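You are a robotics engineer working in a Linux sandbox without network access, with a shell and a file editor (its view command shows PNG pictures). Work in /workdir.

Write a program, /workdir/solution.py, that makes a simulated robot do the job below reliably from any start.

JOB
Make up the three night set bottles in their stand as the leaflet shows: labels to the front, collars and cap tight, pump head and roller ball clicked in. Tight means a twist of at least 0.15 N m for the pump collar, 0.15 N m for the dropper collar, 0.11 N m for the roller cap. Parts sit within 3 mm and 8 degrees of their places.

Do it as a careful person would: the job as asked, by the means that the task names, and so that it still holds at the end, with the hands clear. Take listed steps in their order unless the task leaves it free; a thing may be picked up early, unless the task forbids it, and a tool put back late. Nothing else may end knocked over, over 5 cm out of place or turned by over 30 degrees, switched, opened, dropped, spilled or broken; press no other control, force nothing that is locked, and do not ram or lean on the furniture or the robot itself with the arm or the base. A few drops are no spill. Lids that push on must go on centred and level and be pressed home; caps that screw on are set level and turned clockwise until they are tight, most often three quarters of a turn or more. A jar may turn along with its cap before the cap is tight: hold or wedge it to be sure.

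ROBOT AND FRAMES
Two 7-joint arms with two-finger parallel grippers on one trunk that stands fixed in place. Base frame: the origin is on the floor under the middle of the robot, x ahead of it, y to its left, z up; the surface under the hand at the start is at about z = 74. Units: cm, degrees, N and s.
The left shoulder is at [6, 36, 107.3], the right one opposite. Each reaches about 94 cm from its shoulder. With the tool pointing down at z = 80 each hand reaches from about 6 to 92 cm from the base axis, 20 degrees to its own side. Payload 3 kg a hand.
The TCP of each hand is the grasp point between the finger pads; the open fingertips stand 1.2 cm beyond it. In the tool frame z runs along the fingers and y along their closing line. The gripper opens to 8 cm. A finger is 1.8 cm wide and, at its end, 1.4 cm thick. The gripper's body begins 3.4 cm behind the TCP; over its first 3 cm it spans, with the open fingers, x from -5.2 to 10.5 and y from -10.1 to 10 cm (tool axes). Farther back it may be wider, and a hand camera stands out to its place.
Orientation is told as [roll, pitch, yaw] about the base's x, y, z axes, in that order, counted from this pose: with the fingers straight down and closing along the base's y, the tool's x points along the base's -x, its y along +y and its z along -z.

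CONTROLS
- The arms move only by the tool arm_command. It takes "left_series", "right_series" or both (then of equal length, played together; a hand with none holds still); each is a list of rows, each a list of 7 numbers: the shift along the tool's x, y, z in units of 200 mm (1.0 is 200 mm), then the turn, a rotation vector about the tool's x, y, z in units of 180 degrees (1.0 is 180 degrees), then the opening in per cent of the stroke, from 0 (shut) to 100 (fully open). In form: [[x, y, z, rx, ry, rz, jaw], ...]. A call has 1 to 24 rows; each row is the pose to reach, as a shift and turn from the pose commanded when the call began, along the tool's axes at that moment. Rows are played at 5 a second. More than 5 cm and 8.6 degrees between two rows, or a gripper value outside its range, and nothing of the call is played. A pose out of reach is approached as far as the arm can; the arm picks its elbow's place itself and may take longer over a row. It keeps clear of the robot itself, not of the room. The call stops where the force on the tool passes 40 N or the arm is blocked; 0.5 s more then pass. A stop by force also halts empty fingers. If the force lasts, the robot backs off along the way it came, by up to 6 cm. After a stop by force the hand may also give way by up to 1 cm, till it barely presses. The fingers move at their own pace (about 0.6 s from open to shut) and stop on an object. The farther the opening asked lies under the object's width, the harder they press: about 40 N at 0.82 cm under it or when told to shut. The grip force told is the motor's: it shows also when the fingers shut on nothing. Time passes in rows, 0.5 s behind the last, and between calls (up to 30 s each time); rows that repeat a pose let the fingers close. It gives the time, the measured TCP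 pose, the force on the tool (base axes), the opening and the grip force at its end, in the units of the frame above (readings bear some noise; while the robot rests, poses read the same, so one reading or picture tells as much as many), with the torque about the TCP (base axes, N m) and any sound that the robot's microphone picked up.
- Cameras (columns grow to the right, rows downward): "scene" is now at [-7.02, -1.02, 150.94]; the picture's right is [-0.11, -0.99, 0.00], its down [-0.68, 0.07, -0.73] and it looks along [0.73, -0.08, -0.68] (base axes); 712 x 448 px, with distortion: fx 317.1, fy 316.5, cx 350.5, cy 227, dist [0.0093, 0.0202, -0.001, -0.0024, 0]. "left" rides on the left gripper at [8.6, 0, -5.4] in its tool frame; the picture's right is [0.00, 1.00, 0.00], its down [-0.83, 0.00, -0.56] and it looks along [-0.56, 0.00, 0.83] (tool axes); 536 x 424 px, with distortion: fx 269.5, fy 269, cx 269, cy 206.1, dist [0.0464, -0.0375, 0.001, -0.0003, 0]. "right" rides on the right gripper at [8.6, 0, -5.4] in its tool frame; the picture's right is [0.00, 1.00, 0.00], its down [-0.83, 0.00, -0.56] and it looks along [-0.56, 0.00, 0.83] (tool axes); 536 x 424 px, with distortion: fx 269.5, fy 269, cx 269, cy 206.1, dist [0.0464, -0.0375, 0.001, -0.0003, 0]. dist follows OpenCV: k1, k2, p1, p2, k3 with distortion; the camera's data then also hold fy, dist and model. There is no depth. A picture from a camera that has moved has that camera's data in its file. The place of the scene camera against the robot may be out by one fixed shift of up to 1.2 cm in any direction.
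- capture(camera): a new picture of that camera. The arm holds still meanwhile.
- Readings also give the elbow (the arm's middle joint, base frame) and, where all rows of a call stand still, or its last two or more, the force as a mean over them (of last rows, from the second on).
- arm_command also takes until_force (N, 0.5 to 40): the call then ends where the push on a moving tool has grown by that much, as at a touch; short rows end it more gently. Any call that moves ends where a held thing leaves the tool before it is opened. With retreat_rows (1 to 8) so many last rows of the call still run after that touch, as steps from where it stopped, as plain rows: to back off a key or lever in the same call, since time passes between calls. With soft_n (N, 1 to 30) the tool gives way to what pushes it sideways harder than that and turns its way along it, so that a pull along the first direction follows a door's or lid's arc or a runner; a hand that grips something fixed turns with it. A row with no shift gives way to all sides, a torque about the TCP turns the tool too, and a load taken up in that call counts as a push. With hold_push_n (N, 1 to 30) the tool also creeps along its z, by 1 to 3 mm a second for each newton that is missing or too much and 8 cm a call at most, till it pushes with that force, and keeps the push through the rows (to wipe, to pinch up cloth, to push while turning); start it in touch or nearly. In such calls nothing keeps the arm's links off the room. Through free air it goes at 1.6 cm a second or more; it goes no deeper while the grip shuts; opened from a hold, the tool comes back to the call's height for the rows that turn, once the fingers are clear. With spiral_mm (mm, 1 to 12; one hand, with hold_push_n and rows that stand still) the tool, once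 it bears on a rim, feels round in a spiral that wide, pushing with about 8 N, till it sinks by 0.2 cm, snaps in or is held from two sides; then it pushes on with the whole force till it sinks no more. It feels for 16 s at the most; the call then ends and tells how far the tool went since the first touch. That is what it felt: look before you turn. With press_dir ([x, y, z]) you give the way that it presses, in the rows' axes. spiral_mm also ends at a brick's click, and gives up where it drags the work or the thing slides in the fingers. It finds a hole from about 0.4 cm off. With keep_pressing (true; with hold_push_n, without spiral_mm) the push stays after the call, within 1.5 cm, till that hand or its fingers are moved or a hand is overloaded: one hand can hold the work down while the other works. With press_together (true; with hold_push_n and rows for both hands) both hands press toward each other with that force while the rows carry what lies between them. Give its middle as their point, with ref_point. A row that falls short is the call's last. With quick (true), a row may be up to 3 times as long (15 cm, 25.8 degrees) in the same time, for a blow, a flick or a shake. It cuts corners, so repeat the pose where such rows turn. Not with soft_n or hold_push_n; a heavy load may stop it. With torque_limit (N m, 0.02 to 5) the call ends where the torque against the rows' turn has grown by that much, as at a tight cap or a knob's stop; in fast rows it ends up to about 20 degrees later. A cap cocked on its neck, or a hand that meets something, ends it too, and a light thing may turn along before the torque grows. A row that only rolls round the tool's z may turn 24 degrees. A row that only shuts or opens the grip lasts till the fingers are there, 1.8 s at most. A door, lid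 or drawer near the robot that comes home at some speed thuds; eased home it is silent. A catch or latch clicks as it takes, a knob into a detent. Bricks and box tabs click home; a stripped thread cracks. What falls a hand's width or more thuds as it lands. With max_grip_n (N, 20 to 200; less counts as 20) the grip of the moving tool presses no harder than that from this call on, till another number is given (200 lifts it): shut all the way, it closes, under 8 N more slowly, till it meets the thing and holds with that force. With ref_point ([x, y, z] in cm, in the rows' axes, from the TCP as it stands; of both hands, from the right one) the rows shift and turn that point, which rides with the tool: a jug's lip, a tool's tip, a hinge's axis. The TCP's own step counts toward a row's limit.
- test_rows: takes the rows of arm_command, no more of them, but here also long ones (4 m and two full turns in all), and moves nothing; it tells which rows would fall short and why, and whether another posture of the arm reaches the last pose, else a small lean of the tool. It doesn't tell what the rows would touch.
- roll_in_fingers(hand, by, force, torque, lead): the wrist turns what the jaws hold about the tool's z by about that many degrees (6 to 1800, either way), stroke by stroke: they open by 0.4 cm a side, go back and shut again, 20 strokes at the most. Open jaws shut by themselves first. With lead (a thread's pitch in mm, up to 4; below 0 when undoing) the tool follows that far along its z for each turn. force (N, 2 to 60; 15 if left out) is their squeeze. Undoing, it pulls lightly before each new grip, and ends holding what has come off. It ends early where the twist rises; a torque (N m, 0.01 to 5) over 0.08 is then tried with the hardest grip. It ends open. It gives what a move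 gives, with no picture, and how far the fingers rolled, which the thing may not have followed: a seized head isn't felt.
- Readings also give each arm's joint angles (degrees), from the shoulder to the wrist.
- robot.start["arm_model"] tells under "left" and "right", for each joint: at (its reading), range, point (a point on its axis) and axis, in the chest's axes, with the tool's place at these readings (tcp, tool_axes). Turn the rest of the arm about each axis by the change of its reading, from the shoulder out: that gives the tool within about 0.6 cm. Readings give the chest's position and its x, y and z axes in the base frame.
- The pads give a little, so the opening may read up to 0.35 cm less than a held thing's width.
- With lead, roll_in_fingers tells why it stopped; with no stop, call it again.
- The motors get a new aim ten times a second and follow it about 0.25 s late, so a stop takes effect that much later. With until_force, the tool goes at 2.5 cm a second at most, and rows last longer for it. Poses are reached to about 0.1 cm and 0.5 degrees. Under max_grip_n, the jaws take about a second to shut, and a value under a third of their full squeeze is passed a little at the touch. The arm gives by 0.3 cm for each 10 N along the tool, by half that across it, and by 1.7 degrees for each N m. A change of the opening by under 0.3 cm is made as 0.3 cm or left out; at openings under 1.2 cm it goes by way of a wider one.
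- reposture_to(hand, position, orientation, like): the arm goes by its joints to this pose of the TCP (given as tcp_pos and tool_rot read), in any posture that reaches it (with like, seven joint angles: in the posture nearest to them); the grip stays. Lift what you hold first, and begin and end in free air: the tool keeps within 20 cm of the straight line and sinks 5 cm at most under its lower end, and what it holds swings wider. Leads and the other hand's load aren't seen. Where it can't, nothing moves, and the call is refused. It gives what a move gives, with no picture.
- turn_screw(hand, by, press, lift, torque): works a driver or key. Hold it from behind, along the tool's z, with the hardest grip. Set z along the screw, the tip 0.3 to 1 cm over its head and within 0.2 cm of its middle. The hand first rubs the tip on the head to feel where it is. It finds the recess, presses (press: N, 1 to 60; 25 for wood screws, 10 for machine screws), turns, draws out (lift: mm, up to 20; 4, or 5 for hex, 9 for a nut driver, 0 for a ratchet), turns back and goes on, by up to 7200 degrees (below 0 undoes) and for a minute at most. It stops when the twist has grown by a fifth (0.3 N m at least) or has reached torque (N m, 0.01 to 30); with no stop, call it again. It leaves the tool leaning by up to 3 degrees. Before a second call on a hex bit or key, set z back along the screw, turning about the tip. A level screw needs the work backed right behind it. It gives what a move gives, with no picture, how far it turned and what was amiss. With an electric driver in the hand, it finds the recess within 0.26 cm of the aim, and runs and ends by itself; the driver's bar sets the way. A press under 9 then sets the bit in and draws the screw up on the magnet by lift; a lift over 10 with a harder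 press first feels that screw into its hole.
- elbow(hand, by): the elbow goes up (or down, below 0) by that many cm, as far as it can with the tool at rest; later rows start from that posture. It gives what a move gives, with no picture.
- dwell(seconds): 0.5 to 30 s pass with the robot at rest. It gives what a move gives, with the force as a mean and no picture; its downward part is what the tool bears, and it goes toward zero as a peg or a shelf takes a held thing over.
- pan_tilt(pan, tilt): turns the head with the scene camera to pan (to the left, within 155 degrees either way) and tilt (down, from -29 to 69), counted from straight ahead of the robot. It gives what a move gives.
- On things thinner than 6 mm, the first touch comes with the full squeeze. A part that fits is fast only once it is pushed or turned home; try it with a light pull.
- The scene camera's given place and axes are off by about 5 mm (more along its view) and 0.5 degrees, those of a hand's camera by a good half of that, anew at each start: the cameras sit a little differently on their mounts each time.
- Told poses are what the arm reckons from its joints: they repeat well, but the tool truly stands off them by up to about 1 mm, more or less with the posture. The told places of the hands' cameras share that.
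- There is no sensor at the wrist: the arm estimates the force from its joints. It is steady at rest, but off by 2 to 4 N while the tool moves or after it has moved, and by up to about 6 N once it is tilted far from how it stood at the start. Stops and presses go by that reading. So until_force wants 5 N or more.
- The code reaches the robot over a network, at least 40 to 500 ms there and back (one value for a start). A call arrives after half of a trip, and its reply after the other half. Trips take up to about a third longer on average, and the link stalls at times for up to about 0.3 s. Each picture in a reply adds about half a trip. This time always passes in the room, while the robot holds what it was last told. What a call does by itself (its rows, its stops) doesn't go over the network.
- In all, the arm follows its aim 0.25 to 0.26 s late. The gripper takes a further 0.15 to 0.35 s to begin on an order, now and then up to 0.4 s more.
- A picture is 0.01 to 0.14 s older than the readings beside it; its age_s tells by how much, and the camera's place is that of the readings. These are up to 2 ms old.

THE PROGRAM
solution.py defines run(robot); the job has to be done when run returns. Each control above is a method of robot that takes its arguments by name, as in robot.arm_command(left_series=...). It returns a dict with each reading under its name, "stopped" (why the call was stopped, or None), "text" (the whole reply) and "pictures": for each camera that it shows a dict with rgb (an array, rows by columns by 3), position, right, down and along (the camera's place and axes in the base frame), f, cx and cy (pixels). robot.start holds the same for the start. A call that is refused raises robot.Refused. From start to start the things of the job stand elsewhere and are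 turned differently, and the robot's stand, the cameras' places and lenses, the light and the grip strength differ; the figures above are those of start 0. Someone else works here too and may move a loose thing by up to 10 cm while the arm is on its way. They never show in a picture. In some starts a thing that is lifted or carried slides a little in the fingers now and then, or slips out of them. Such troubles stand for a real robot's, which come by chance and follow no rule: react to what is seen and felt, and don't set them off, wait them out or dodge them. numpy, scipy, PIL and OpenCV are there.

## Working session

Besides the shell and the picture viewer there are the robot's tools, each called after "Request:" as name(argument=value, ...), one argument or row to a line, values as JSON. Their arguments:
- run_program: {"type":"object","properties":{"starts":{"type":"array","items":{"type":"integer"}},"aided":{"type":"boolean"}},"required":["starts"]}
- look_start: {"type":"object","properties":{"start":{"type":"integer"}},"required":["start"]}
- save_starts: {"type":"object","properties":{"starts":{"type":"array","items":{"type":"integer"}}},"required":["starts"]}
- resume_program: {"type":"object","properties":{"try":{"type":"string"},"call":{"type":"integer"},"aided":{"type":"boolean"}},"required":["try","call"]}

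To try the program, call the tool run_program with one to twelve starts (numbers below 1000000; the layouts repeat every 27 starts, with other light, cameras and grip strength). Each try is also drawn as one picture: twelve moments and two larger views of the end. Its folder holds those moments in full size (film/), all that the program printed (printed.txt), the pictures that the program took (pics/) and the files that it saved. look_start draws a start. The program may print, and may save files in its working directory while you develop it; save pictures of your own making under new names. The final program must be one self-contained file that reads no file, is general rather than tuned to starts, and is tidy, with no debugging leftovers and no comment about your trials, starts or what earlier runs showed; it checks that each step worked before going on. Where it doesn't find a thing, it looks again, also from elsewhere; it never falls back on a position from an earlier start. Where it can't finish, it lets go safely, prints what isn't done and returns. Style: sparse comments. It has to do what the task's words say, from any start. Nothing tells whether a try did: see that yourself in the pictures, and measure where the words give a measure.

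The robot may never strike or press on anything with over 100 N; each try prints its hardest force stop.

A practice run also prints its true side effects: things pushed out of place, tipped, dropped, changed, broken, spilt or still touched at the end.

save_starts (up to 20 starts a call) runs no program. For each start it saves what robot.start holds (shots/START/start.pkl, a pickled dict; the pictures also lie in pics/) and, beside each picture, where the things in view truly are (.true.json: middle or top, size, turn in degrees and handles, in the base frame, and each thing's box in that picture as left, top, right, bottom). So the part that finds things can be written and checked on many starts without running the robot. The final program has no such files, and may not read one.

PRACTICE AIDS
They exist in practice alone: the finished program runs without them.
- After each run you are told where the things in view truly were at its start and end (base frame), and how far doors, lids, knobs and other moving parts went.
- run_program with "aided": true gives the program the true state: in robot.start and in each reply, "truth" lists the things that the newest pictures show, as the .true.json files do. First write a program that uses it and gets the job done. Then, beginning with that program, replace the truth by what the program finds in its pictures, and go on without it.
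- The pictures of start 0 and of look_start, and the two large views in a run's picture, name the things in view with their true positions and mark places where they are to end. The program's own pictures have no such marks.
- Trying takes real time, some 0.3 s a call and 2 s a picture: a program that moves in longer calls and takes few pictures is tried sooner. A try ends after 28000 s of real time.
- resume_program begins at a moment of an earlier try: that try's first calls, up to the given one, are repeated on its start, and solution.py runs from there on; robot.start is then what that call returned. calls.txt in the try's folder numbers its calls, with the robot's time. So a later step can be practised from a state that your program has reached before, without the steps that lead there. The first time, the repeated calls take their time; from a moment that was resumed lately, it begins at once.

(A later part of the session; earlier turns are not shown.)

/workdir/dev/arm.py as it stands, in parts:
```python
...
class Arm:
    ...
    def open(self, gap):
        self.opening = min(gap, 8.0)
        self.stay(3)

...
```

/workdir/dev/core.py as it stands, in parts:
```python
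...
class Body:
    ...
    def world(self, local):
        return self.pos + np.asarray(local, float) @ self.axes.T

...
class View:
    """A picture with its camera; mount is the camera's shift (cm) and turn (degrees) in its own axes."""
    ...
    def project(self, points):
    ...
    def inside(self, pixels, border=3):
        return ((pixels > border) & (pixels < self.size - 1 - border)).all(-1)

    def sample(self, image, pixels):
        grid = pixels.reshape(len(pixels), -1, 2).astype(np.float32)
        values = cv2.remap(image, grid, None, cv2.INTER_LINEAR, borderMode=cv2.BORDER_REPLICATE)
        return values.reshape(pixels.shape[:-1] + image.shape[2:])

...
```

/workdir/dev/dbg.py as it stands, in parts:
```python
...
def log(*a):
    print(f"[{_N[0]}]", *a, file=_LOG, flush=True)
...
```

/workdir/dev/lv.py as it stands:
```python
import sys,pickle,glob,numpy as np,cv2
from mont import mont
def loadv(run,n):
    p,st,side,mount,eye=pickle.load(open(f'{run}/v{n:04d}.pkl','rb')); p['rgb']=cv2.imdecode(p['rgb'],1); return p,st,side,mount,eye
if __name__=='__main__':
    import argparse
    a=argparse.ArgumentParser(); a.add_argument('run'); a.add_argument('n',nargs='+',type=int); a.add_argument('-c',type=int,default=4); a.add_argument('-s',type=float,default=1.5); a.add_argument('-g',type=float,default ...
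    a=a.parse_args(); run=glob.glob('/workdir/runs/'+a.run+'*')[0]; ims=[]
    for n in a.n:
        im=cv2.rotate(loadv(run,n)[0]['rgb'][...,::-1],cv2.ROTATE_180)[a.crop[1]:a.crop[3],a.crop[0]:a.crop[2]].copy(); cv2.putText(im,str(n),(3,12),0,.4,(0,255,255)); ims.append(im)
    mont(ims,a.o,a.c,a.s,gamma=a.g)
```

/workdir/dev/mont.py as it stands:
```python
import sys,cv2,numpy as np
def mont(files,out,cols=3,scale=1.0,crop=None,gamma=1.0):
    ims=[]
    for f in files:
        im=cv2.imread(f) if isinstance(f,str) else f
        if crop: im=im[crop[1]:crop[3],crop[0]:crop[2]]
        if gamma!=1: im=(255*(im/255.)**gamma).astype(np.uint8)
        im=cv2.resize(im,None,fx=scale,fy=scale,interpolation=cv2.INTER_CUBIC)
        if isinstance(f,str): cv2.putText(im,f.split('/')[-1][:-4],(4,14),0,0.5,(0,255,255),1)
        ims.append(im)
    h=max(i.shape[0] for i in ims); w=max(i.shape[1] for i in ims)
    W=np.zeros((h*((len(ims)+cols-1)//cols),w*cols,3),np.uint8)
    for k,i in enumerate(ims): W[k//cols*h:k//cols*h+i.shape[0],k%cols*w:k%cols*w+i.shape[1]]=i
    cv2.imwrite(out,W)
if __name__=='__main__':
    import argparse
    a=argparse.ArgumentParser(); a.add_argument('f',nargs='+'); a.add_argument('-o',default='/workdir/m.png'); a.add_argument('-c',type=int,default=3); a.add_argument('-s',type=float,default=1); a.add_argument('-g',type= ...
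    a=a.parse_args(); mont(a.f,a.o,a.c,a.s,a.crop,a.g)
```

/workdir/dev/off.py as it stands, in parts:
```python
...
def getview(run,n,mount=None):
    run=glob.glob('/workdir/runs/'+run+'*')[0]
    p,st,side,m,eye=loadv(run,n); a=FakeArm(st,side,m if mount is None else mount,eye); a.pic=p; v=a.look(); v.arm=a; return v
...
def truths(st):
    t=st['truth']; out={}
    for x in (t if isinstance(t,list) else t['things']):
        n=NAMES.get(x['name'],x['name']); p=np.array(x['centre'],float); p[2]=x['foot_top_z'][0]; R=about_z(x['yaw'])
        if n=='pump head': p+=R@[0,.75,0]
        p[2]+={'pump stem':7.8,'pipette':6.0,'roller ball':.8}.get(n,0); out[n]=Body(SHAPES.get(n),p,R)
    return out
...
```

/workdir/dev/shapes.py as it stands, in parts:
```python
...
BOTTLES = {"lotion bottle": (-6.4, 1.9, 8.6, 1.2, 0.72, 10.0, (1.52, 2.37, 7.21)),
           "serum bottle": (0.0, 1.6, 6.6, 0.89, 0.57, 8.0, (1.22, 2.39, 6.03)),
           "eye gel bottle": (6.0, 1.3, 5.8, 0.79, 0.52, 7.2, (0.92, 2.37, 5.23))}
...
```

Request:
run_program(
  starts=[27,29,34,37,39,44,45,48,50,51],
  aided=true,
)

```text
start 27: the program ran to its end; ended at 63 s after 33 calls; force stops 0; side effects: none; picture: runs/051_start27/film.png
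truly, at the start (base frame, cm): bottle stand middle [73.5, -5.7, 75.4], turned -97.0 degrees; lotion bottle middle [76.3, 23.4, 79.4], turned -72.0 degrees; serum bottle middle [77.0, -25.6, 78.4], turned -111.0 degrees; eye gel bottle middle [76.9, 13.0, 78.0], turned -98.0 degrees; pump stem middle [76.4, 30.0, 79.8], turned -86.0 degrees; dropper pipette middle [77.1, -42.6, 79.2], turned -91.0 degrees; pump collar middle [69.1, 25.5, 75.3], turned -86.0 degrees; pump head middle [70.0, 16.3, 75.3], turned -16.0 degrees; dropper collar middle [69.9, -28.9, 75.3], turned -91.0 degrees; roller ball middle [70.1, -42.4, 75.7], turned -91.0 degrees; roller cap middle [73.8, -35.0, 76.0], turned -91.0 degrees; right serum tray middle [73.9, -33.0, 77.3], turned -91.0 degrees
truly, at the end (base frame, cm): bottle stand middle [73.5, -5.7, 75.4], turned -97.0 degrees; lotion bottle middle [76.3, 23.4, 79.4], turned -72.0 degrees; serum bottle middle [77.0, -25.6, 78.4], turned -111.0 degrees; eye gel bottle middle [76.9, 13.0, 78.0], turned -98.0 degrees; pump stem middle [76.4, 30.0, 79.8], turned -86.0 degrees; dropper pipette middle [77.1, -42.6, 79.2], turned -91.0 degrees; pump collar middle [69.1, 25.5, 75.3], turned -86.0 degrees; pump head middle [70.0, 16.3, 75.3], turned -16.0 degrees; dropper collar middle [69.9, -28.9, 75.3], turned -91.0 degrees; roller ball middle [70.1, -42.4, 75.7], turned -91.0 degrees; roller cap middle [73.8, -35.0, 76.0], turned -91.0 degrees; right serum tray middle [73.9, -33.0, 77.3], turned -91.0 degrees

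start 29: the program ran to its end; ended at 71 s after 33 calls; force stops 0; side effects: none; picture: runs/051_start29/film.png
truly, at the start (base frame, cm): bottle stand middle [77.3, 10.1, 75.4], turned -94.0 degrees; lotion bottle middle [81.0, 39.5, 79.4], turned -76.0 degrees; serum bottle middle [80.6, -11.7, 78.4], turned -108.0 degrees; eye gel bottle middle [81.0, 29.0, 78.0], turned -102.0 degrees; pump stem middle [81.5, 46.0, 79.8], turned -90.0 degrees; dropper pipette middle [81.6, -28.7, 79.2], turned -88.0 degrees; pump collar middle [74.0, 42.0, 75.3], turned -90.0 degrees; pump head middle [74.3, 32.8, 75.3], turned -20.0 degrees; dropper collar middle [73.7, -15.4, 75.3], turned -88.0 degrees; roller ball middle [74.6, -28.9, 75.7], turned -88.0 degrees; roller cap middle [77.9, -21.3, 76.0], turned -88.0 degrees; right serum tray middle [77.8, -19.3, 77.3], turned -88.0 degrees
truly, at the end (base frame, cm): bottle stand middle [77.3, 10.1, 75.4], turned -94.0 degrees; lotion bottle middle [81.0, 39.5, 79.4], turned -76.0 degrees; serum bottle middle [80.6, -11.7, 78.4], turned -108.0 degrees; eye gel bottle middle [81.0, 29.0, 78.0], turned -102.0 degrees; pump stem middle [81.5, 46.0, 79.8], turned -90.0 degrees; dropper pipette middle [81.6, -28.7, 79.2], turned -88.0 degrees; pump collar middle [74.0, 42.0, 75.3], turned -90.0 degrees; pump head middle [74.3, 32.8, 75.3], turned -20.0 degrees; dropper collar middle [73.7, -15.4, 75.3], turned -88.0 degrees; roller ball middle [74.6, -28.9, 75.7], turned -88.0 degrees; roller cap middle [77.9, -21.3, 76.0], turned -88.0 degrees; left serum tray middle [78.0, 36.5, 78.2], turned -90.0 degrees

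start 34: the program ran to its end; ended at 65 s after 33 calls; force stops 0; side effects: none; picture: runs/051_start34/film.png
truly, at the start (base frame, cm): bottle stand middle [80.0, -10.0, 75.4], turned -90.0 degrees; lotion bottle middle [82.1, 19.4, 79.4], turned -77.0 degrees; serum bottle middle [81.3, -30.2, 78.4], turned -100.0 degrees; eye gel bottle middle [81.9, 8.9, 78.0], turned -103.0 degrees; pump stem middle [82.7, 25.9, 79.8], turned -91.0 degrees; dropper pipette middle [84.8, -46.8, 79.2], turned -80.0 degrees; pump collar middle [75.1, 22.0, 75.3], turned -91.0 degrees; pump head middle [75.2, 12.8, 75.3], turned -21.0 degrees; dropper collar middle [75.0, -34.9, 75.3], turned -80.0 degrees; roller ball middle [77.9, -48.1, 75.7], turned -80.0 degrees; roller cap middle [80.0, -40.1, 76.0], turned -80.0 degrees; left serum tray middle [79.0, 16.5, 78.2], turned -91.0 degrees; right serum tray middle [79.7, -38.1, 77.3], turned -80.0 degrees
truly, at the end (base frame, cm): bottle stand middle [80.0, -10.0, 75.4], turned -90.0 degrees; lotion bottle middle [82.1, 19.4, 79.4], turned -77.0 degrees; serum bottle middle [81.3, -30.2, 78.4], turned -100.0 degrees; eye gel bottle middle [81.9, 8.9, 78.0], turned -103.0 degrees; pump stem middle [82.7, 25.9, 79.8], turned -91.0 degrees; dropper pipette middle [84.8, -46.8, 79.2], turned -80.0 degrees; pump collar middle [75.1, 22.0, 75.3], turned -91.0 degrees; pump head middle [75.2, 12.8, 75.3], turned -21.0 degrees; dropper collar middle [75.0, -34.9, 75.3], turned -80.0 degrees; roller ball middle [77.9, -48.1, 75.7], turned -80.0 degrees; roller cap middle [80.0, -40.1, 76.0], turned -80.0 degrees; right serum tray middle [79.7, -38.1, 77.3], turned -80.0 degrees

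start 37: the program ran to its end; ended at 71 s after 33 calls; force stops 0; side effects: none; picture: runs/051_start37/film.png
truly, at the start (base frame, cm): bottle stand middle [76.4, -4.9, 75.4], turned -101.0 degrees; lotion bottle middle [81.0, 24.5, 79.4], turned -76.0 degrees; serum bottle middle [83.0, -25.3, 78.4], turned -111.0 degrees; eye gel bottle middle [81.0, 14.0, 78.0], turned -102.0 degrees; pump stem middle [81.5, 31.0, 79.8], turned -90.0 degrees; dropper pipette middle [83.1, -42.4, 79.2], turned -91.0 degrees; pump collar middle [74.0, 27.0, 75.3], turned -90.0 degrees; pump head middle [74.3, 17.8, 75.3], turned -20.0 degrees; dropper collar middle [75.9, -28.7, 75.3], turned -91.0 degrees; roller ball middle [76.1, -42.2, 75.7], turned -91.0 degrees; roller cap middle [79.8, -34.8, 76.0], turned -91.0 degrees; left serum tray middle [78.0, 21.5, 78.2], turned -90.0 degrees
truly, at the end (base frame, cm): bottle stand middle [76.4, -4.9, 75.4], turned -101.0 degrees; lotion bottle middle [81.0, 24.5, 79.4], turned -76.0 degrees; serum bottle middle [83.0, -25.3, 78.4], turned -111.0 degrees; eye gel bottle middle [81.0, 14.0, 78.0], turned -102.0 degrees; pump stem middle [81.5, 31.0, 79.8], turned -90.0 degrees; dropper pipette middle [83.1, -42.4, 79.2], turned -91.0 degrees; pump collar middle [74.0, 27.0, 75.3], turned -90.0 degrees; pump head middle [74.3, 17.8, 75.3], turned -20.0 degrees; dropper collar middle [75.9, -28.7, 75.3], turned -91.0 degrees; roller ball middle [76.1, -42.2, 75.7], turned -91.0 degrees; roller cap middle [79.8, -34.8, 76.0], turned -91.0 degrees

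start 39: the program ran to its end; ended at 74 s after 33 calls; force stops 0; side effects: none; picture: runs/051_start39/film.png
truly, at the start (base frame, cm): bottle stand middle [75.0, 5.0, 75.4], turned -90.0 degrees; lotion bottle middle [76.0, 34.5, 79.4], turned -76.0 degrees; serum bottle middle [78.6, -15.3, 78.4], turned -113.0 degrees; eye gel bottle middle [76.0, 24.0, 78.0], turned -102.0 degrees; pump stem middle [76.5, 41.0, 79.8], turned -90.0 degrees; dropper pipette middle [78.4, -32.3, 79.2], turned -93.0 degrees; pump collar middle [69.0, 37.0, 75.3], turned -90.0 degrees; pump head middle [69.2, 27.8, 75.3], turned -20.0 degrees; dropper collar middle [71.5, -18.5, 75.3], turned -93.0 degrees; roller ball middle [71.4, -32.0, 75.7], turned -93.0 degrees; roller cap middle [75.2, -24.6, 76.0], turned -93.0 degrees; right serum tray middle [75.3, -22.6, 77.3], turned -93.0 degrees; left serum tray middle [73.0, 31.5, 78.2], turned -90.0 degrees
truly, at the end (base frame, cm): bottle stand middle [75.0, 5.0, 75.4], turned -90.0 degrees; lotion bottle middle [76.0, 34.5, 79.4], turned -76.0 degrees; serum bottle middle [78.6, -15.3, 78.4], turned -113.0 degrees; eye gel bottle middle [76.0, 24.0, 78.0], turned -102.0 degrees; pump stem middle [76.5, 41.0, 79.8], turned -90.0 degrees; dropper pipette middle [78.4, -32.3, 79.2], turned -93.0 degrees; pump collar middle [69.0, 37.0, 75.3], turned -90.0 degrees; pump head middle [69.2, 27.8, 75.3], turned -20.0 degrees; dropper collar middle [71.5, -18.5, 75.3], turned -93.0 degrees; roller ball middle [71.4, -32.0, 75.7], turned -93.0 degrees; roller cap middle [75.2, -24.6, 76.0], turned -93.0 degrees; left serum tray middle [73.0, 31.5, 78.2], turned -90.0 degrees

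start 44: the program ran to its end; ended at 78 s after 33 calls; force stops 0; side effects: none; picture: runs/051_start44/film.png
truly, at the start (base frame, cm): bottle stand middle [72.3, -5.4, 75.4], turned -83.0 degrees; lotion bottle middle [76.0, 24.5, 79.4], turned -76.0 degrees; serum bottle middle [78.6, -27.9, 78.4], turned -118.0 degrees; eye gel bottle middle [76.0, 14.0, 78.0], turned -102.0 degrees; pump stem middle [76.5, 31.0, 79.8], turned -90.0 degrees; dropper pipette middle [76.7, -44.8, 79.2], turned -98.0 degrees; pump collar middle [69.0, 27.0, 75.3], turned -90.0 degrees; pump head middle [69.3, 17.8, 75.3], turned -20.0 degrees; dropper collar middle [71.2, -30.4, 75.3], turned -98.0 degrees; roller ball middle [69.8, -43.8, 75.7], turned -98.0 degrees; roller cap middle [74.3, -36.9, 76.0], turned -98.0 degrees; left serum tray middle [73.0, 21.5, 78.2], turned -90.0 degrees
truly, at the end (base frame, cm): bottle stand middle [72.3, -5.4, 75.4], turned -83.0 degrees; lotion bottle middle [76.0, 24.5, 79.4], turned -76.0 degrees; serum bottle middle [78.6, -27.9, 78.4], turned -118.0 degrees; eye gel bottle middle [76.0, 14.0, 78.0], turned -102.0 degrees; pump stem middle [76.5, 31.0, 79.8], turned -90.0 degrees; dropper pipette middle [76.7, -44.8, 79.2], turned -98.0 degrees; pump collar middle [69.0, 27.0, 75.3], turned -90.0 degrees; pump head middle [69.3, 17.8, 75.3], turned -20.0 degrees; dropper collar middle [71.2, -30.4, 75.3], turned -98.0 degrees; roller ball middle [69.8, -43.8, 75.7], turned -98.0 degrees; roller cap middle [74.3, -36.9, 76.0], turned -98.0 degrees; right serum tray middle [74.6, -34.9, 77.3], turned -98.0 degrees

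start 45: the program ran to its end; ended at 60 s after 33 calls; force stops 0; side effects: none; picture: runs/051_start45/film.png
truly, at the start (base frame, cm): bottle stand middle [72.6, -11.2, 75.4], turned -90.0 degrees; lotion bottle middle [75.7, 17.8, 79.4], turned -76.0 degrees; serum bottle middle [77.1, -30.4, 78.4], turned -108.0 degrees; eye gel bottle middle [75.7, 7.3, 78.0], turned -102.0 degrees; pump stem middle [76.2, 24.3, 79.8], turned -90.0 degrees; pump collar middle [68.7, 20.3, 75.3], turned -90.0 degrees; pump head middle [68.9, 11.1, 75.3], turned -20.0 degrees; dropper collar middle [70.2, -34.2, 75.3], turned -88.0 degrees; roller ball middle [71.3, -47.7, 75.7], turned -88.0 degrees; roller cap middle [74.5, -40.0, 76.0], turned -88.0 degrees; left serum tray middle [72.7, 14.8, 78.2], turned -90.0 degrees; right serum tray middle [74.4, -38.0, 77.3], turned -88.0 degrees
truly, at the end (base frame, cm): bottle stand middle [72.6, -11.2, 75.4], turned -90.0 degrees; lotion bottle middle [75.7, 17.8, 79.4], turned -76.0 degrees; serum bottle middle [77.1, -30.4, 78.4], turned -108.0 degrees; eye gel bottle middle [75.7, 7.3, 78.0], turned -102.0 degrees; pump stem middle [76.2, 24.3, 79.8], turned -90.0 degrees; dropper pipette middle [78.3, -47.4, 79.2], turned -88.0 degrees; pump collar middle [68.7, 20.3, 75.3], turned -90.0 degrees; pump head middle [68.9, 11.1, 75.3], turned -20.0 degrees; dropper collar middle [70.2, -34.2, 75.3], turned -88.0 degrees; roller ball middle [71.3, -47.7, 75.7], turned -88.0 degrees; roller cap middle [74.5, -40.0, 76.0], turned -88.0 degrees; right serum tray middle [74.4, -38.0, 77.3], turned -88.0 degrees

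start 48: the program ran to its end; ended at 63 s after 33 calls; force stops 0; side effects: none; picture: runs/051_start48/film.png
truly, at the start (base frame, cm): bottle stand middle [81.9, -8.4, 75.4], turned 160.0 degrees; lotion bottle middle [83.4, 22.8, 79.4], turned -84.0 degrees; serum bottle middle [80.7, -25.1, 78.4], turned -100.0 degrees; eye gel bottle middle [81.9, 12.4, 78.0], turned -110.0 degrees; pump stem middle [84.7, 29.2, 79.8], turned -98.0 degrees; dropper pipette middle [84.2, -41.7, 79.2], turned -80.0 degrees; pump collar middle [76.8, 26.2, 75.3], turned -98.0 degrees; pump head middle [75.7, 17.1, 75.3], turned -28.0 degrees; dropper collar middle [74.4, -29.7, 75.3], turned -80.0 degrees; roller ball middle [77.3, -42.9, 75.7], turned -80.0 degrees; roller cap middle [79.4, -34.9, 76.0], turned -80.0 degrees
truly, at the end (base frame, cm): bottle stand middle [81.9, -8.4, 75.4], turned 160.0 degrees; lotion bottle middle [83.4, 22.8, 79.4], turned -84.0 degrees; serum bottle middle [80.7, -25.1, 78.4], turned -100.0 degrees; eye gel bottle middle [81.9, 12.4, 78.0], turned -110.0 degrees; pump stem middle [84.7, 29.2, 79.8], turned -98.0 degrees; dropper pipette middle [84.2, -41.7, 79.2], turned -80.0 degrees; pump collar middle [76.8, 26.2, 75.3], turned -98.0 degrees; pump head middle [75.7, 17.1, 75.3], turned -28.0 degrees; dropper collar middle [74.4, -29.7, 75.3], turned -80.0 degrees; roller ball middle [77.3, -42.9, 75.7], turned -80.0 degrees; roller cap middle [79.4, -34.9, 76.0], turned -80.0 degrees; right serum tray middle [79.1, -33.0, 77.3], turned -80.0 degrees

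start 50: the program ran to its end; ended at 66 s after 33 calls; force stops 0; side effects: none; picture: runs/051_start50/film.png
truly, at the start (base frame, cm): bottle stand middle [80.0, 5.0, 75.4], turned -90.0 degrees; lotion bottle middle [81.0, 34.5, 79.4], turned -76.0 degrees; serum bottle middle [83.8, -18.1, 78.4], turned -121.0 degrees; eye gel bottle middle [81.0, 24.0, 78.0], turned -102.0 degrees; pump stem middle [81.5, 41.0, 79.8], turned -90.0 degrees; dropper pipette middle [81.0, -34.8, 79.2], turned -101.0 degrees; pump collar middle [74.0, 37.0, 75.3], turned -90.0 degrees; pump head middle [74.3, 27.8, 75.3], turned -20.0 degrees; dropper collar middle [76.3, -20.1, 75.3], turned -101.0 degrees; roller ball middle [74.1, -33.5, 75.7], turned -101.0 degrees; roller cap middle [79.0, -26.8, 76.0], turned -101.0 degrees; right serum tray middle [79.4, -24.8, 77.3], turned -101.0 degrees; left serum tray middle [78.0, 31.5, 78.2], turned -90.0 degrees
truly, at the end (base frame, cm): bottle stand middle [80.0, 5.0, 75.4], turned -90.0 degrees; lotion bottle middle [81.0, 34.5, 79.4], turned -76.0 degrees; serum bottle middle [83.8, -18.1, 78.4], turned -121.0 degrees; eye gel bottle middle [81.0, 24.0, 78.0], turned -102.0 degrees; pump stem middle [81.5, 41.0, 79.8], turned -90.0 degrees; dropper pipette middle [81.0, -34.8, 79.2], turned -101.0 degrees; pump collar middle [74.0, 37.0, 75.3], turned -90.0 degrees; pump head middle [74.3, 27.8, 75.3], turned -20.0 degrees; dropper collar middle [76.3, -20.1, 75.3], turned -101.0 degrees; roller ball middle [74.1, -33.5, 75.7], turned -101.0 degrees; roller cap middle [79.0, -26.8, 76.0], turned -101.0 degrees; left serum tray middle [78.0, 31.5, 78.2], turned -90.0 degrees

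start 51: the program ran to its end; ended at 72 s after 33 calls; force stops 0; side effects: none; picture: runs/051_start51/film.png
truly, at the start (base frame, cm): bottle stand middle [70.4, 10.4, 75.4], turned -91.0 degrees; lotion bottle middle [76.0, 39.5, 79.4], turned -76.0 degrees; serum bottle middle [77.2, -11.6, 78.4], turned -109.0 degrees; eye gel bottle middle [76.0, 29.0, 78.0], turned -102.0 degrees; pump stem middle [76.5, 46.0, 79.8], turned -90.0 degrees; dropper pipette middle [77.9, -28.6, 79.2], turned -89.0 degrees; pump collar middle [69.0, 42.0, 75.3], turned -90.0 degrees; pump head middle [69.3, 32.8, 75.3], turned -20.0 degrees; dropper collar middle [70.2, -15.2, 75.3], turned -89.0 degrees; roller ball middle [70.9, -28.7, 75.7], turned -89.0 degrees; roller cap middle [74.3, -21.1, 76.0], turned -89.0 degrees; left serum tray middle [73.0, 36.5, 78.2], turned -90.0 degrees; right serum tray middle [74.3, -19.1, 77.3], turned -89.0 degrees
truly, at the end (base frame, cm): bottle stand middle [70.4, 10.4, 75.4], turned -91.0 degrees; lotion bottle middle [76.0, 39.5, 79.4], turned -76.0 degrees; serum bottle middle [77.2, -11.6, 78.4], turned -109.0 degrees; eye gel bottle middle [76.0, 29.0, 78.0], turned -102.0 degrees; pump stem middle [76.5, 46.0, 79.8], turned -90.0 degrees; dropper pipette middle [77.9, -28.6, 79.2], turned -89.0 degrees; pump collar middle [69.0, 42.0, 75.3], turned -90.0 degrees; pump head middle [69.3, 32.8, 75.3], turned -20.0 degrees; dropper collar middle [70.2, -15.2, 75.3], turned -89.0 degrees; roller ball middle [70.9, -28.7, 75.7], turned -89.0 degrees; roller cap middle [74.3, -21.1, 76.0], turned -89.0 degrees; left serum tray middle [73.0, 36.5, 78.2], turned -90.0 degrees
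```

```bash
cd /workdir/dev; ls ../runs/051_start48/*.pkl | xargs -n1 basename | tr '\n' ' '; grep -h CALIB ../runs/051_*/log.txt; python3 - <<'EOF'
import glob,cv2,sys,numpy as np
from lv import loadv
from mont import mont
ims=[]
for s in (48,29):
    run=f'/workdir/runs/051_start{s}'
    ns=sorted(int(f[-8:-4]) for f in glob.glob(run+'/v*.pkl'))
    for k in (1,2,3,7,8,9):
        im=cv2.rotate(loadv(run,ns[k])[0]['rgb'][...,::-1],cv2.ROTATE_180); ims.append(im)
mont(ims,'/workdir/m.png',3,1.0,gamma=.8)
EOF
```

```text
v0005.pkl v0007.pkl v0009.pkl v0011.pkl v0013.pkl v0015.pkl v0017.pkl v0021.pkl v0023.pkl v0025.pkl v0027.pkl v0029.pkl v0031.pkl [17] CALIB right [-0.407 -0.29   0.378 -0.164 -0.294  0.326] 0.8388675451278687 [73.48  -5.765 73.935] -96.37417643983298
[31] CALIB left [ 0.147  0.203  0.012 -0.324  0.544 -0.325] 0.8058192133903503 [73.542 -5.744 74.02 ] -96.94664162783357
[17] CALIB right [ 0.148  0.133 -0.17   0.037  0.058 -0.147] 0.8778069019317627 [77.239 10.164 73.883] -94.19564477194974
[31] CALIB left [-0.258  0.248 -0.606 -0.012 -0.224 -0.011] 0.841971755027771 [77.322 10.095 73.936] -94.02289132399599
[17] CALIB right [-0.188  0.336 -0.548  0.24   0.065  0.007] 0.8875720500946045 [ 80.003 -10.018  73.901] -89.77048964325535
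[31] CALIB left [ 0.286  0.166 -0.047 -0.377  0.377 -0.067] 0.8533870577812195 [ 79.925 -10.156  73.944] -90.05395030928923
[17] CALIB right [ 0.179  0.199 -0.166  0.192 -0.269  0.206] 0.770595908164978 [76.493 -4.901 73.946] -100.77336867337206
[31] CALIB left [-0.387 -0.149 -0.045  0.119 -0.366  0.283] 0.8116171360015869 [76.483 -4.937 73.995] -100.78631531082489
[17] CALIB right [-0.197  0.051  0.18  -0.102 -0.133 -0.214] 0.7915520668029785 [75.035  5.001 73.905] -89.98562489903607
[31] CALIB left [ 0.308  0.109 -0.269  0.116  0.452 -0.063] 0.678264319896698 [74.995  4.924 74.041] -90.20447713013137
[17] CALIB right [-0.072 -0.224 -0.746  0.259 -0.051  0.072] 0.7549238801002502 [72.379 -5.378 73.93 ] -82.69023749832581
[31] CALIB left [-0.211  0.212 -0.461  0.22  -0.518  0.176] 0.725684404373169 [72.365 -5.377 73.975] -82.66808359689131
[17] CALIB right [ 0.072  0.121 -0.115 -0.285 -0.251 -0.05 ] 0.8236253261566162 [ 72.738 -11.139  73.952] -89.64131720798167
[31] CALIB left [ 0.155 -0.097 -0.634 -0.009  0.226 -0.564] 0.8115785717964172 [ 72.651 -11.262  74.04 ] -89.80439424411446
[17] CALIB right [-0.334 -0.214  0.564  0.31  -0.346 -0.193] 0.7328803539276123 [81.848 -8.423 73.99 ] 160.51068390139235
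[31] CALIB left [ 0.212 -0.141 -0.115  0.252  0.212  0.397] 0.8653183579444885 [81.715 -8.543 74.01 ] 160.01834347229388
[17] CALIB right [-0.28  -0.476  0.165  0.084 -0.078  0.155] 0.8590930104255676 [80.066  5.066 74.011] -89.54927718733155
[31] CALIB left [-0.123  0.053  0.136 -0.117  0.003 -0.298] 0.7632837891578674 [80.122  5.078 73.894] -90.32433265840949
[17] CALIB right [-0.106  0.028 -0.228  0.275 -0.24   0.179] 0.730864405632019 [70.325 10.405 73.864] -90.49826177239974
[31] CALIB left [-0.089  0.09   0.057  0.135  0.141 -0.199] 0.7419665455818176 [70.435 10.4   73.923] -91.00105738101502
```

View /workdir/m.png

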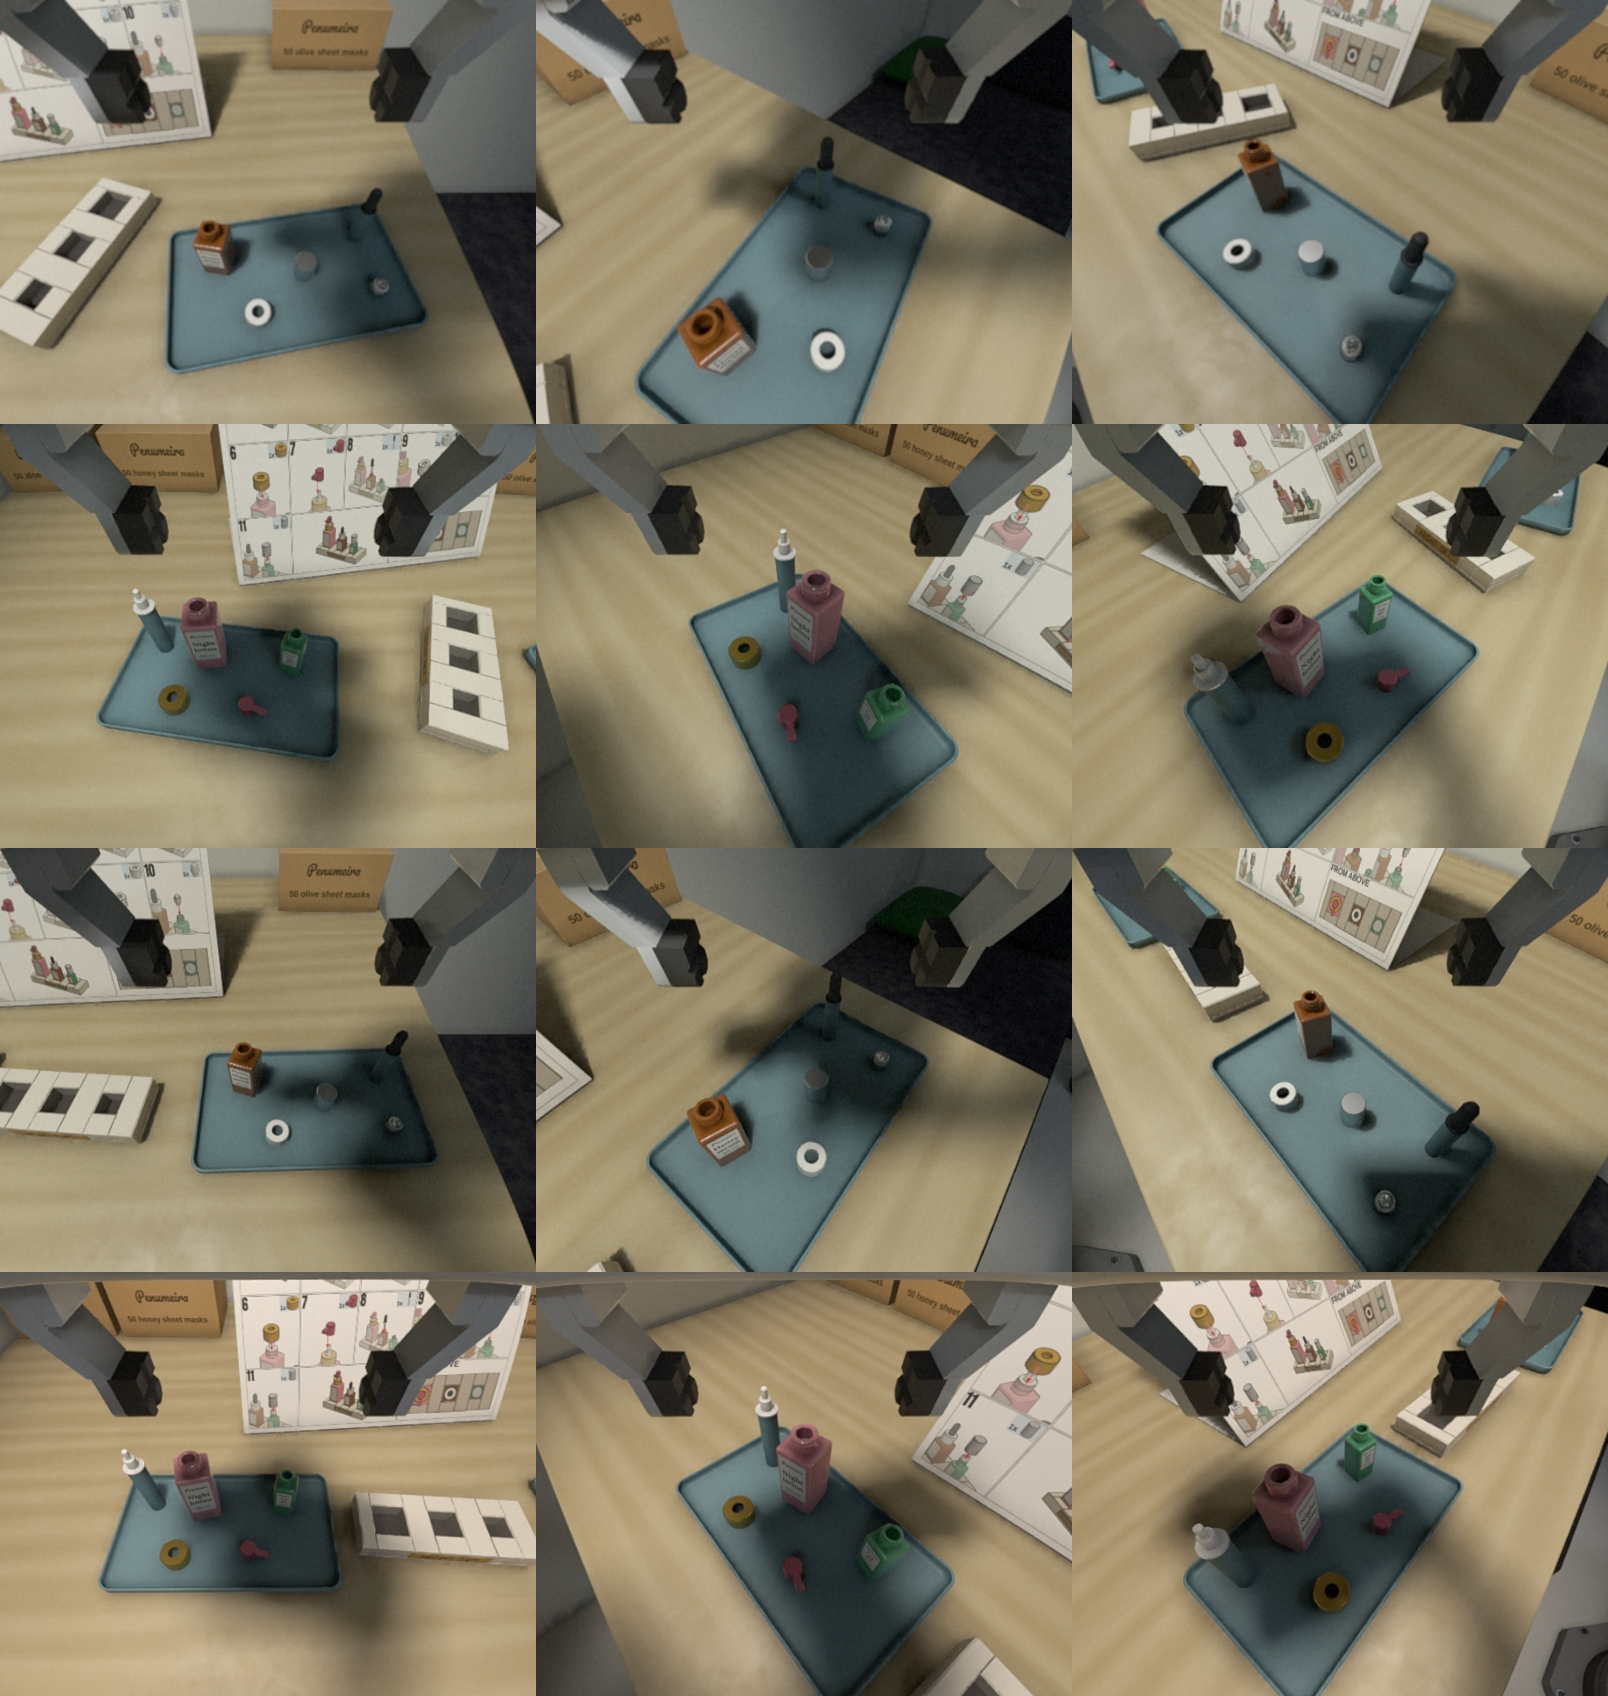

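```bash
cd /workdir/dev; cat > t12.py <<'EOF'
PARTS=['core.py','shapes.py','arm.py','calib.py']
exec(open('off.py').read())
import re
def dataset():
    for run in sorted(glob.glob('/workdir/runs/051_start*')):
        ns=sorted(int(f[-8:-4]) for f in glob.glob(run+'/v*.pkl')); tag=run.split('/')[-1]
        m={l.split()[2]:np.array(l.split('[')[2].split(']')[0].split(),float) for l in open(run+'/log.txt') if 'CALIB' in l}
        V={'right':[getview(tag,n,m['right']) for n in ns[1:7]],'left':[getview(tag,n,m['left']) for n in ns[7:13]]}
        T={}
        for v in V['left']+V['right']: T.update(truths(v.arm.readings))
        p=loadv(run,ns[0])[0]
        yield tag,V,T,View(p,np.zeros(6))
def circle(r,z,n=8): a=np.arange(n)*2*np.pi/n; return np.c_[r*np.cos(a),r*np.sin(a),np.full(n,z)]
if __name__=='__main__':
    P={n:np.vstack([circle(b[1]*1.1,b[2]-.1)[1::2],circle((b[3]+b[4])/2,b[5]-.1,4)]) for n,b in BOTTLES.items()}
    P.update({'pump collar':circle(1.1,1.7),'dropper collar':circle(.95,1.75),'roller cap':circle(.7,3.15),'pump head':circle(.5,1.7),'pump stem':np.vstack([circle(.8,.2),[[0,0,z] for z in (.6,1,1.4,2)]]),'pipette':np.array([[0,0,z] for z in (.5,1,1.5,2,2.5,2.8)]),'roller ball':np.vstack([circle(.55,.85),[[0,0,1.2]]]),
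      'stand':np.array([[x,y,2.8] for x in (-9,-3,3,9) for y in (-3,0,3)]),'left serum tray':np.array([[x,y,.4] for x in (-11,-4,0,4,11) for y in (-6.5,0)]),'right serum tray':np.array([[x,y,.4] for x in (-11,-4,0,4,11) for y in (-6.5,0)])})
    S={n:[] for n in P}; S['table']=[]
    for tag,V,T,sc in dataset():
        out=[]
        for side in V:
            for v in V[side][:3]:
                lg=np.log(cv2.GaussianBlur(v.rgb.astype(np.float32),(0,0),.8)+6)
                f=np.dstack([lg[...,0]-lg[...,1],lg[...,2]-lg[...,1],lg[...,1]])
                tan=(f[...,0]>0)&(f[...,0]<.35)&(f[...,1]<-.17)&(f[...,1]>-.6)&(f[...,2]>np.log(70))
                ref=np.median(f[tan],0); out.append(ref); f=f-ref
                S['table']+=list(f[tan][::997])
                for n in P:
                    if n in T and (T[n].pos[1]>T['stand'].pos[1])==(side=='left') or n=='stand':
                        px=v.project(T[n].world(P[n])); ok=v.inside(px)
                        if ok.any(): S[n]+=list(v.sample(f.astype(np.float32),px[ok][:,None])[:,0])
        print(tag,np.array(out)[[0,3]].round(2).tolist())
    for n,s in S.items():
        s=np.array(s); print(f'{n:18}',len(s),' | '.join(' '.join(f'{x:5.2f}' for x in np.percentile(s[:,k],[5,25,50,75,95])) for k in range(3)))
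EOF
python3 t12.py
```

```text
051_start27 [[0.10999999940395355, -0.28999999165534973, 4.909999847412109], [0.12999999523162842, -0.3100000023841858, 4.809999942779541]]
051_start29 [[0.10000000149011612, -0.3100000023841858, 4.869999885559082], [0.15000000596046448, -0.3199999928474426, 4.96999979019165]]
051_start34 [[0.10999999940395355, -0.25999999046325684, 4.860000133514404], [0.11999999731779099, -0.20999999344348907, 4.949999809265137]]
051_start37 [[0.11999999731779099, -0.25999999046325684, 4.849999904632568], [0.14000000059604645, -0.27000001072883606, 4.929999828338623]]
051_start39 [[0.12999999523162842, -0.28999999165534973, 4.869999885559082], [0.11999999731779099, -0.30000001192092896, 4.820000171661377]]
051_start44 [[0.11999999731779099, -0.30000001192092896, 4.849999904632568], [0.14000000059604645, -0.33000001311302185, 4.809999942779541]]
051_start45 [[0.11999999731779099, -0.2800000011920929, 4.760000228881836], [0.11999999731779099, -0.28999999165534973, 4.840000152587891]]
051_start48 [[0.10999999940395355, -0.28999999165534973, 4.900000095367432], [0.10000000149011612, -0.3199999928474426, 4.909999847412109]]
051_start50 [[0.15000000596046448, -0.3199999928474426, 4.789999961853027], [0.14000000059604645, -0.3499999940395355, 4.949999809265137]]
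051_start51 [[0.11999999731779099, -0.3199999928474426, 4.849999904632568], [0.09000000357627869, -0.3100000023841858, 5.0]]
lotion bottle      240  0.22  0.28  0.30  0.32  0.44 |  0.26  0.32  0.34  0.36  0.40 | -1.55 -1.12 -0.88 -0.57 -0.35
serum bottle       240  0.24  0.34  0.39  0.42  0.52 | -0.57 -0.45 -0.35 -0.24 -0.02 | -1.35 -0.98 -0.76 -0.66 -0.38
eye gel bottle     240 -0.92 -0.71 -0.65 -0.56 -0.36 | -0.19 -0.09 -0.05 -0.02  0.04 | -1.45 -1.09 -0.89 -0.49 -0.18
pump collar        240  0.09  0.11  0.12  0.13  0.16 | -0.84 -0.72 -0.64 -0.60 -0.55 | -1.43 -1.21 -0.72 -0.61 -0.53
dropper collar     240 -0.11 -0.10 -0.10 -0.10 -0.09 |  0.25  0.25  0.26  0.26  0.27 |  0.08  0.30  0.38  0.40  0.43
roller cap         240 -0.14 -0.13 -0.11 -0.11 -0.10 |  0.19  0.23  0.26  0.28  0.28 | -1.18 -1.10 -1.01 -0.13  0.05
pump head          240  0.48  0.53  0.55  0.57  0.61 |  0.41  0.44  0.45  0.47  0.49 | -1.60 -1.54 -1.51 -1.46 -1.34
pump stem          360 -0.13 -0.11 -0.10 -0.09 -0.07 |  0.22  0.25  0.26  0.27  0.28 | -0.74 -0.26  0.05  0.32  0.41
pipette            180 -0.21 -0.18 -0.16 -0.14 -0.10 |  0.22  0.26  0.29  0.32  0.35 | -2.39 -2.22 -2.10 -1.97 -1.77
roller ball        270 -0.23 -0.18 -0.16 -0.14 -0.12 |  0.22  0.25  0.27  0.29  0.32 | -1.16 -0.95 -0.76 -0.57 -0.39
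stand              474 -0.12 -0.08 -0.07 -0.06 -0.04 |  0.12  0.19  0.20  0.21  0.27 | -2.10 -0.76  0.35  0.38  0.40
left serum tray    300 -0.45 -0.41 -0.37 -0.35 -0.33 |  0.33  0.34  0.34  0.36  0.38 | -1.41 -1.25 -0.85 -0.36 -0.11
right serum tray   299 -0.47 -0.42 -0.36 -0.33 -0.28 |  0.31  0.32  0.33  0.34  0.38 | -1.39 -1.11 -0.47 -0.22 -0.14
table              6766 -0.03 -0.01  0.00  0.01  0.03 | -0.05 -0.02 -0.00  0.02  0.08 | -0.46 -0.11  0.00  0.07  0.16
```

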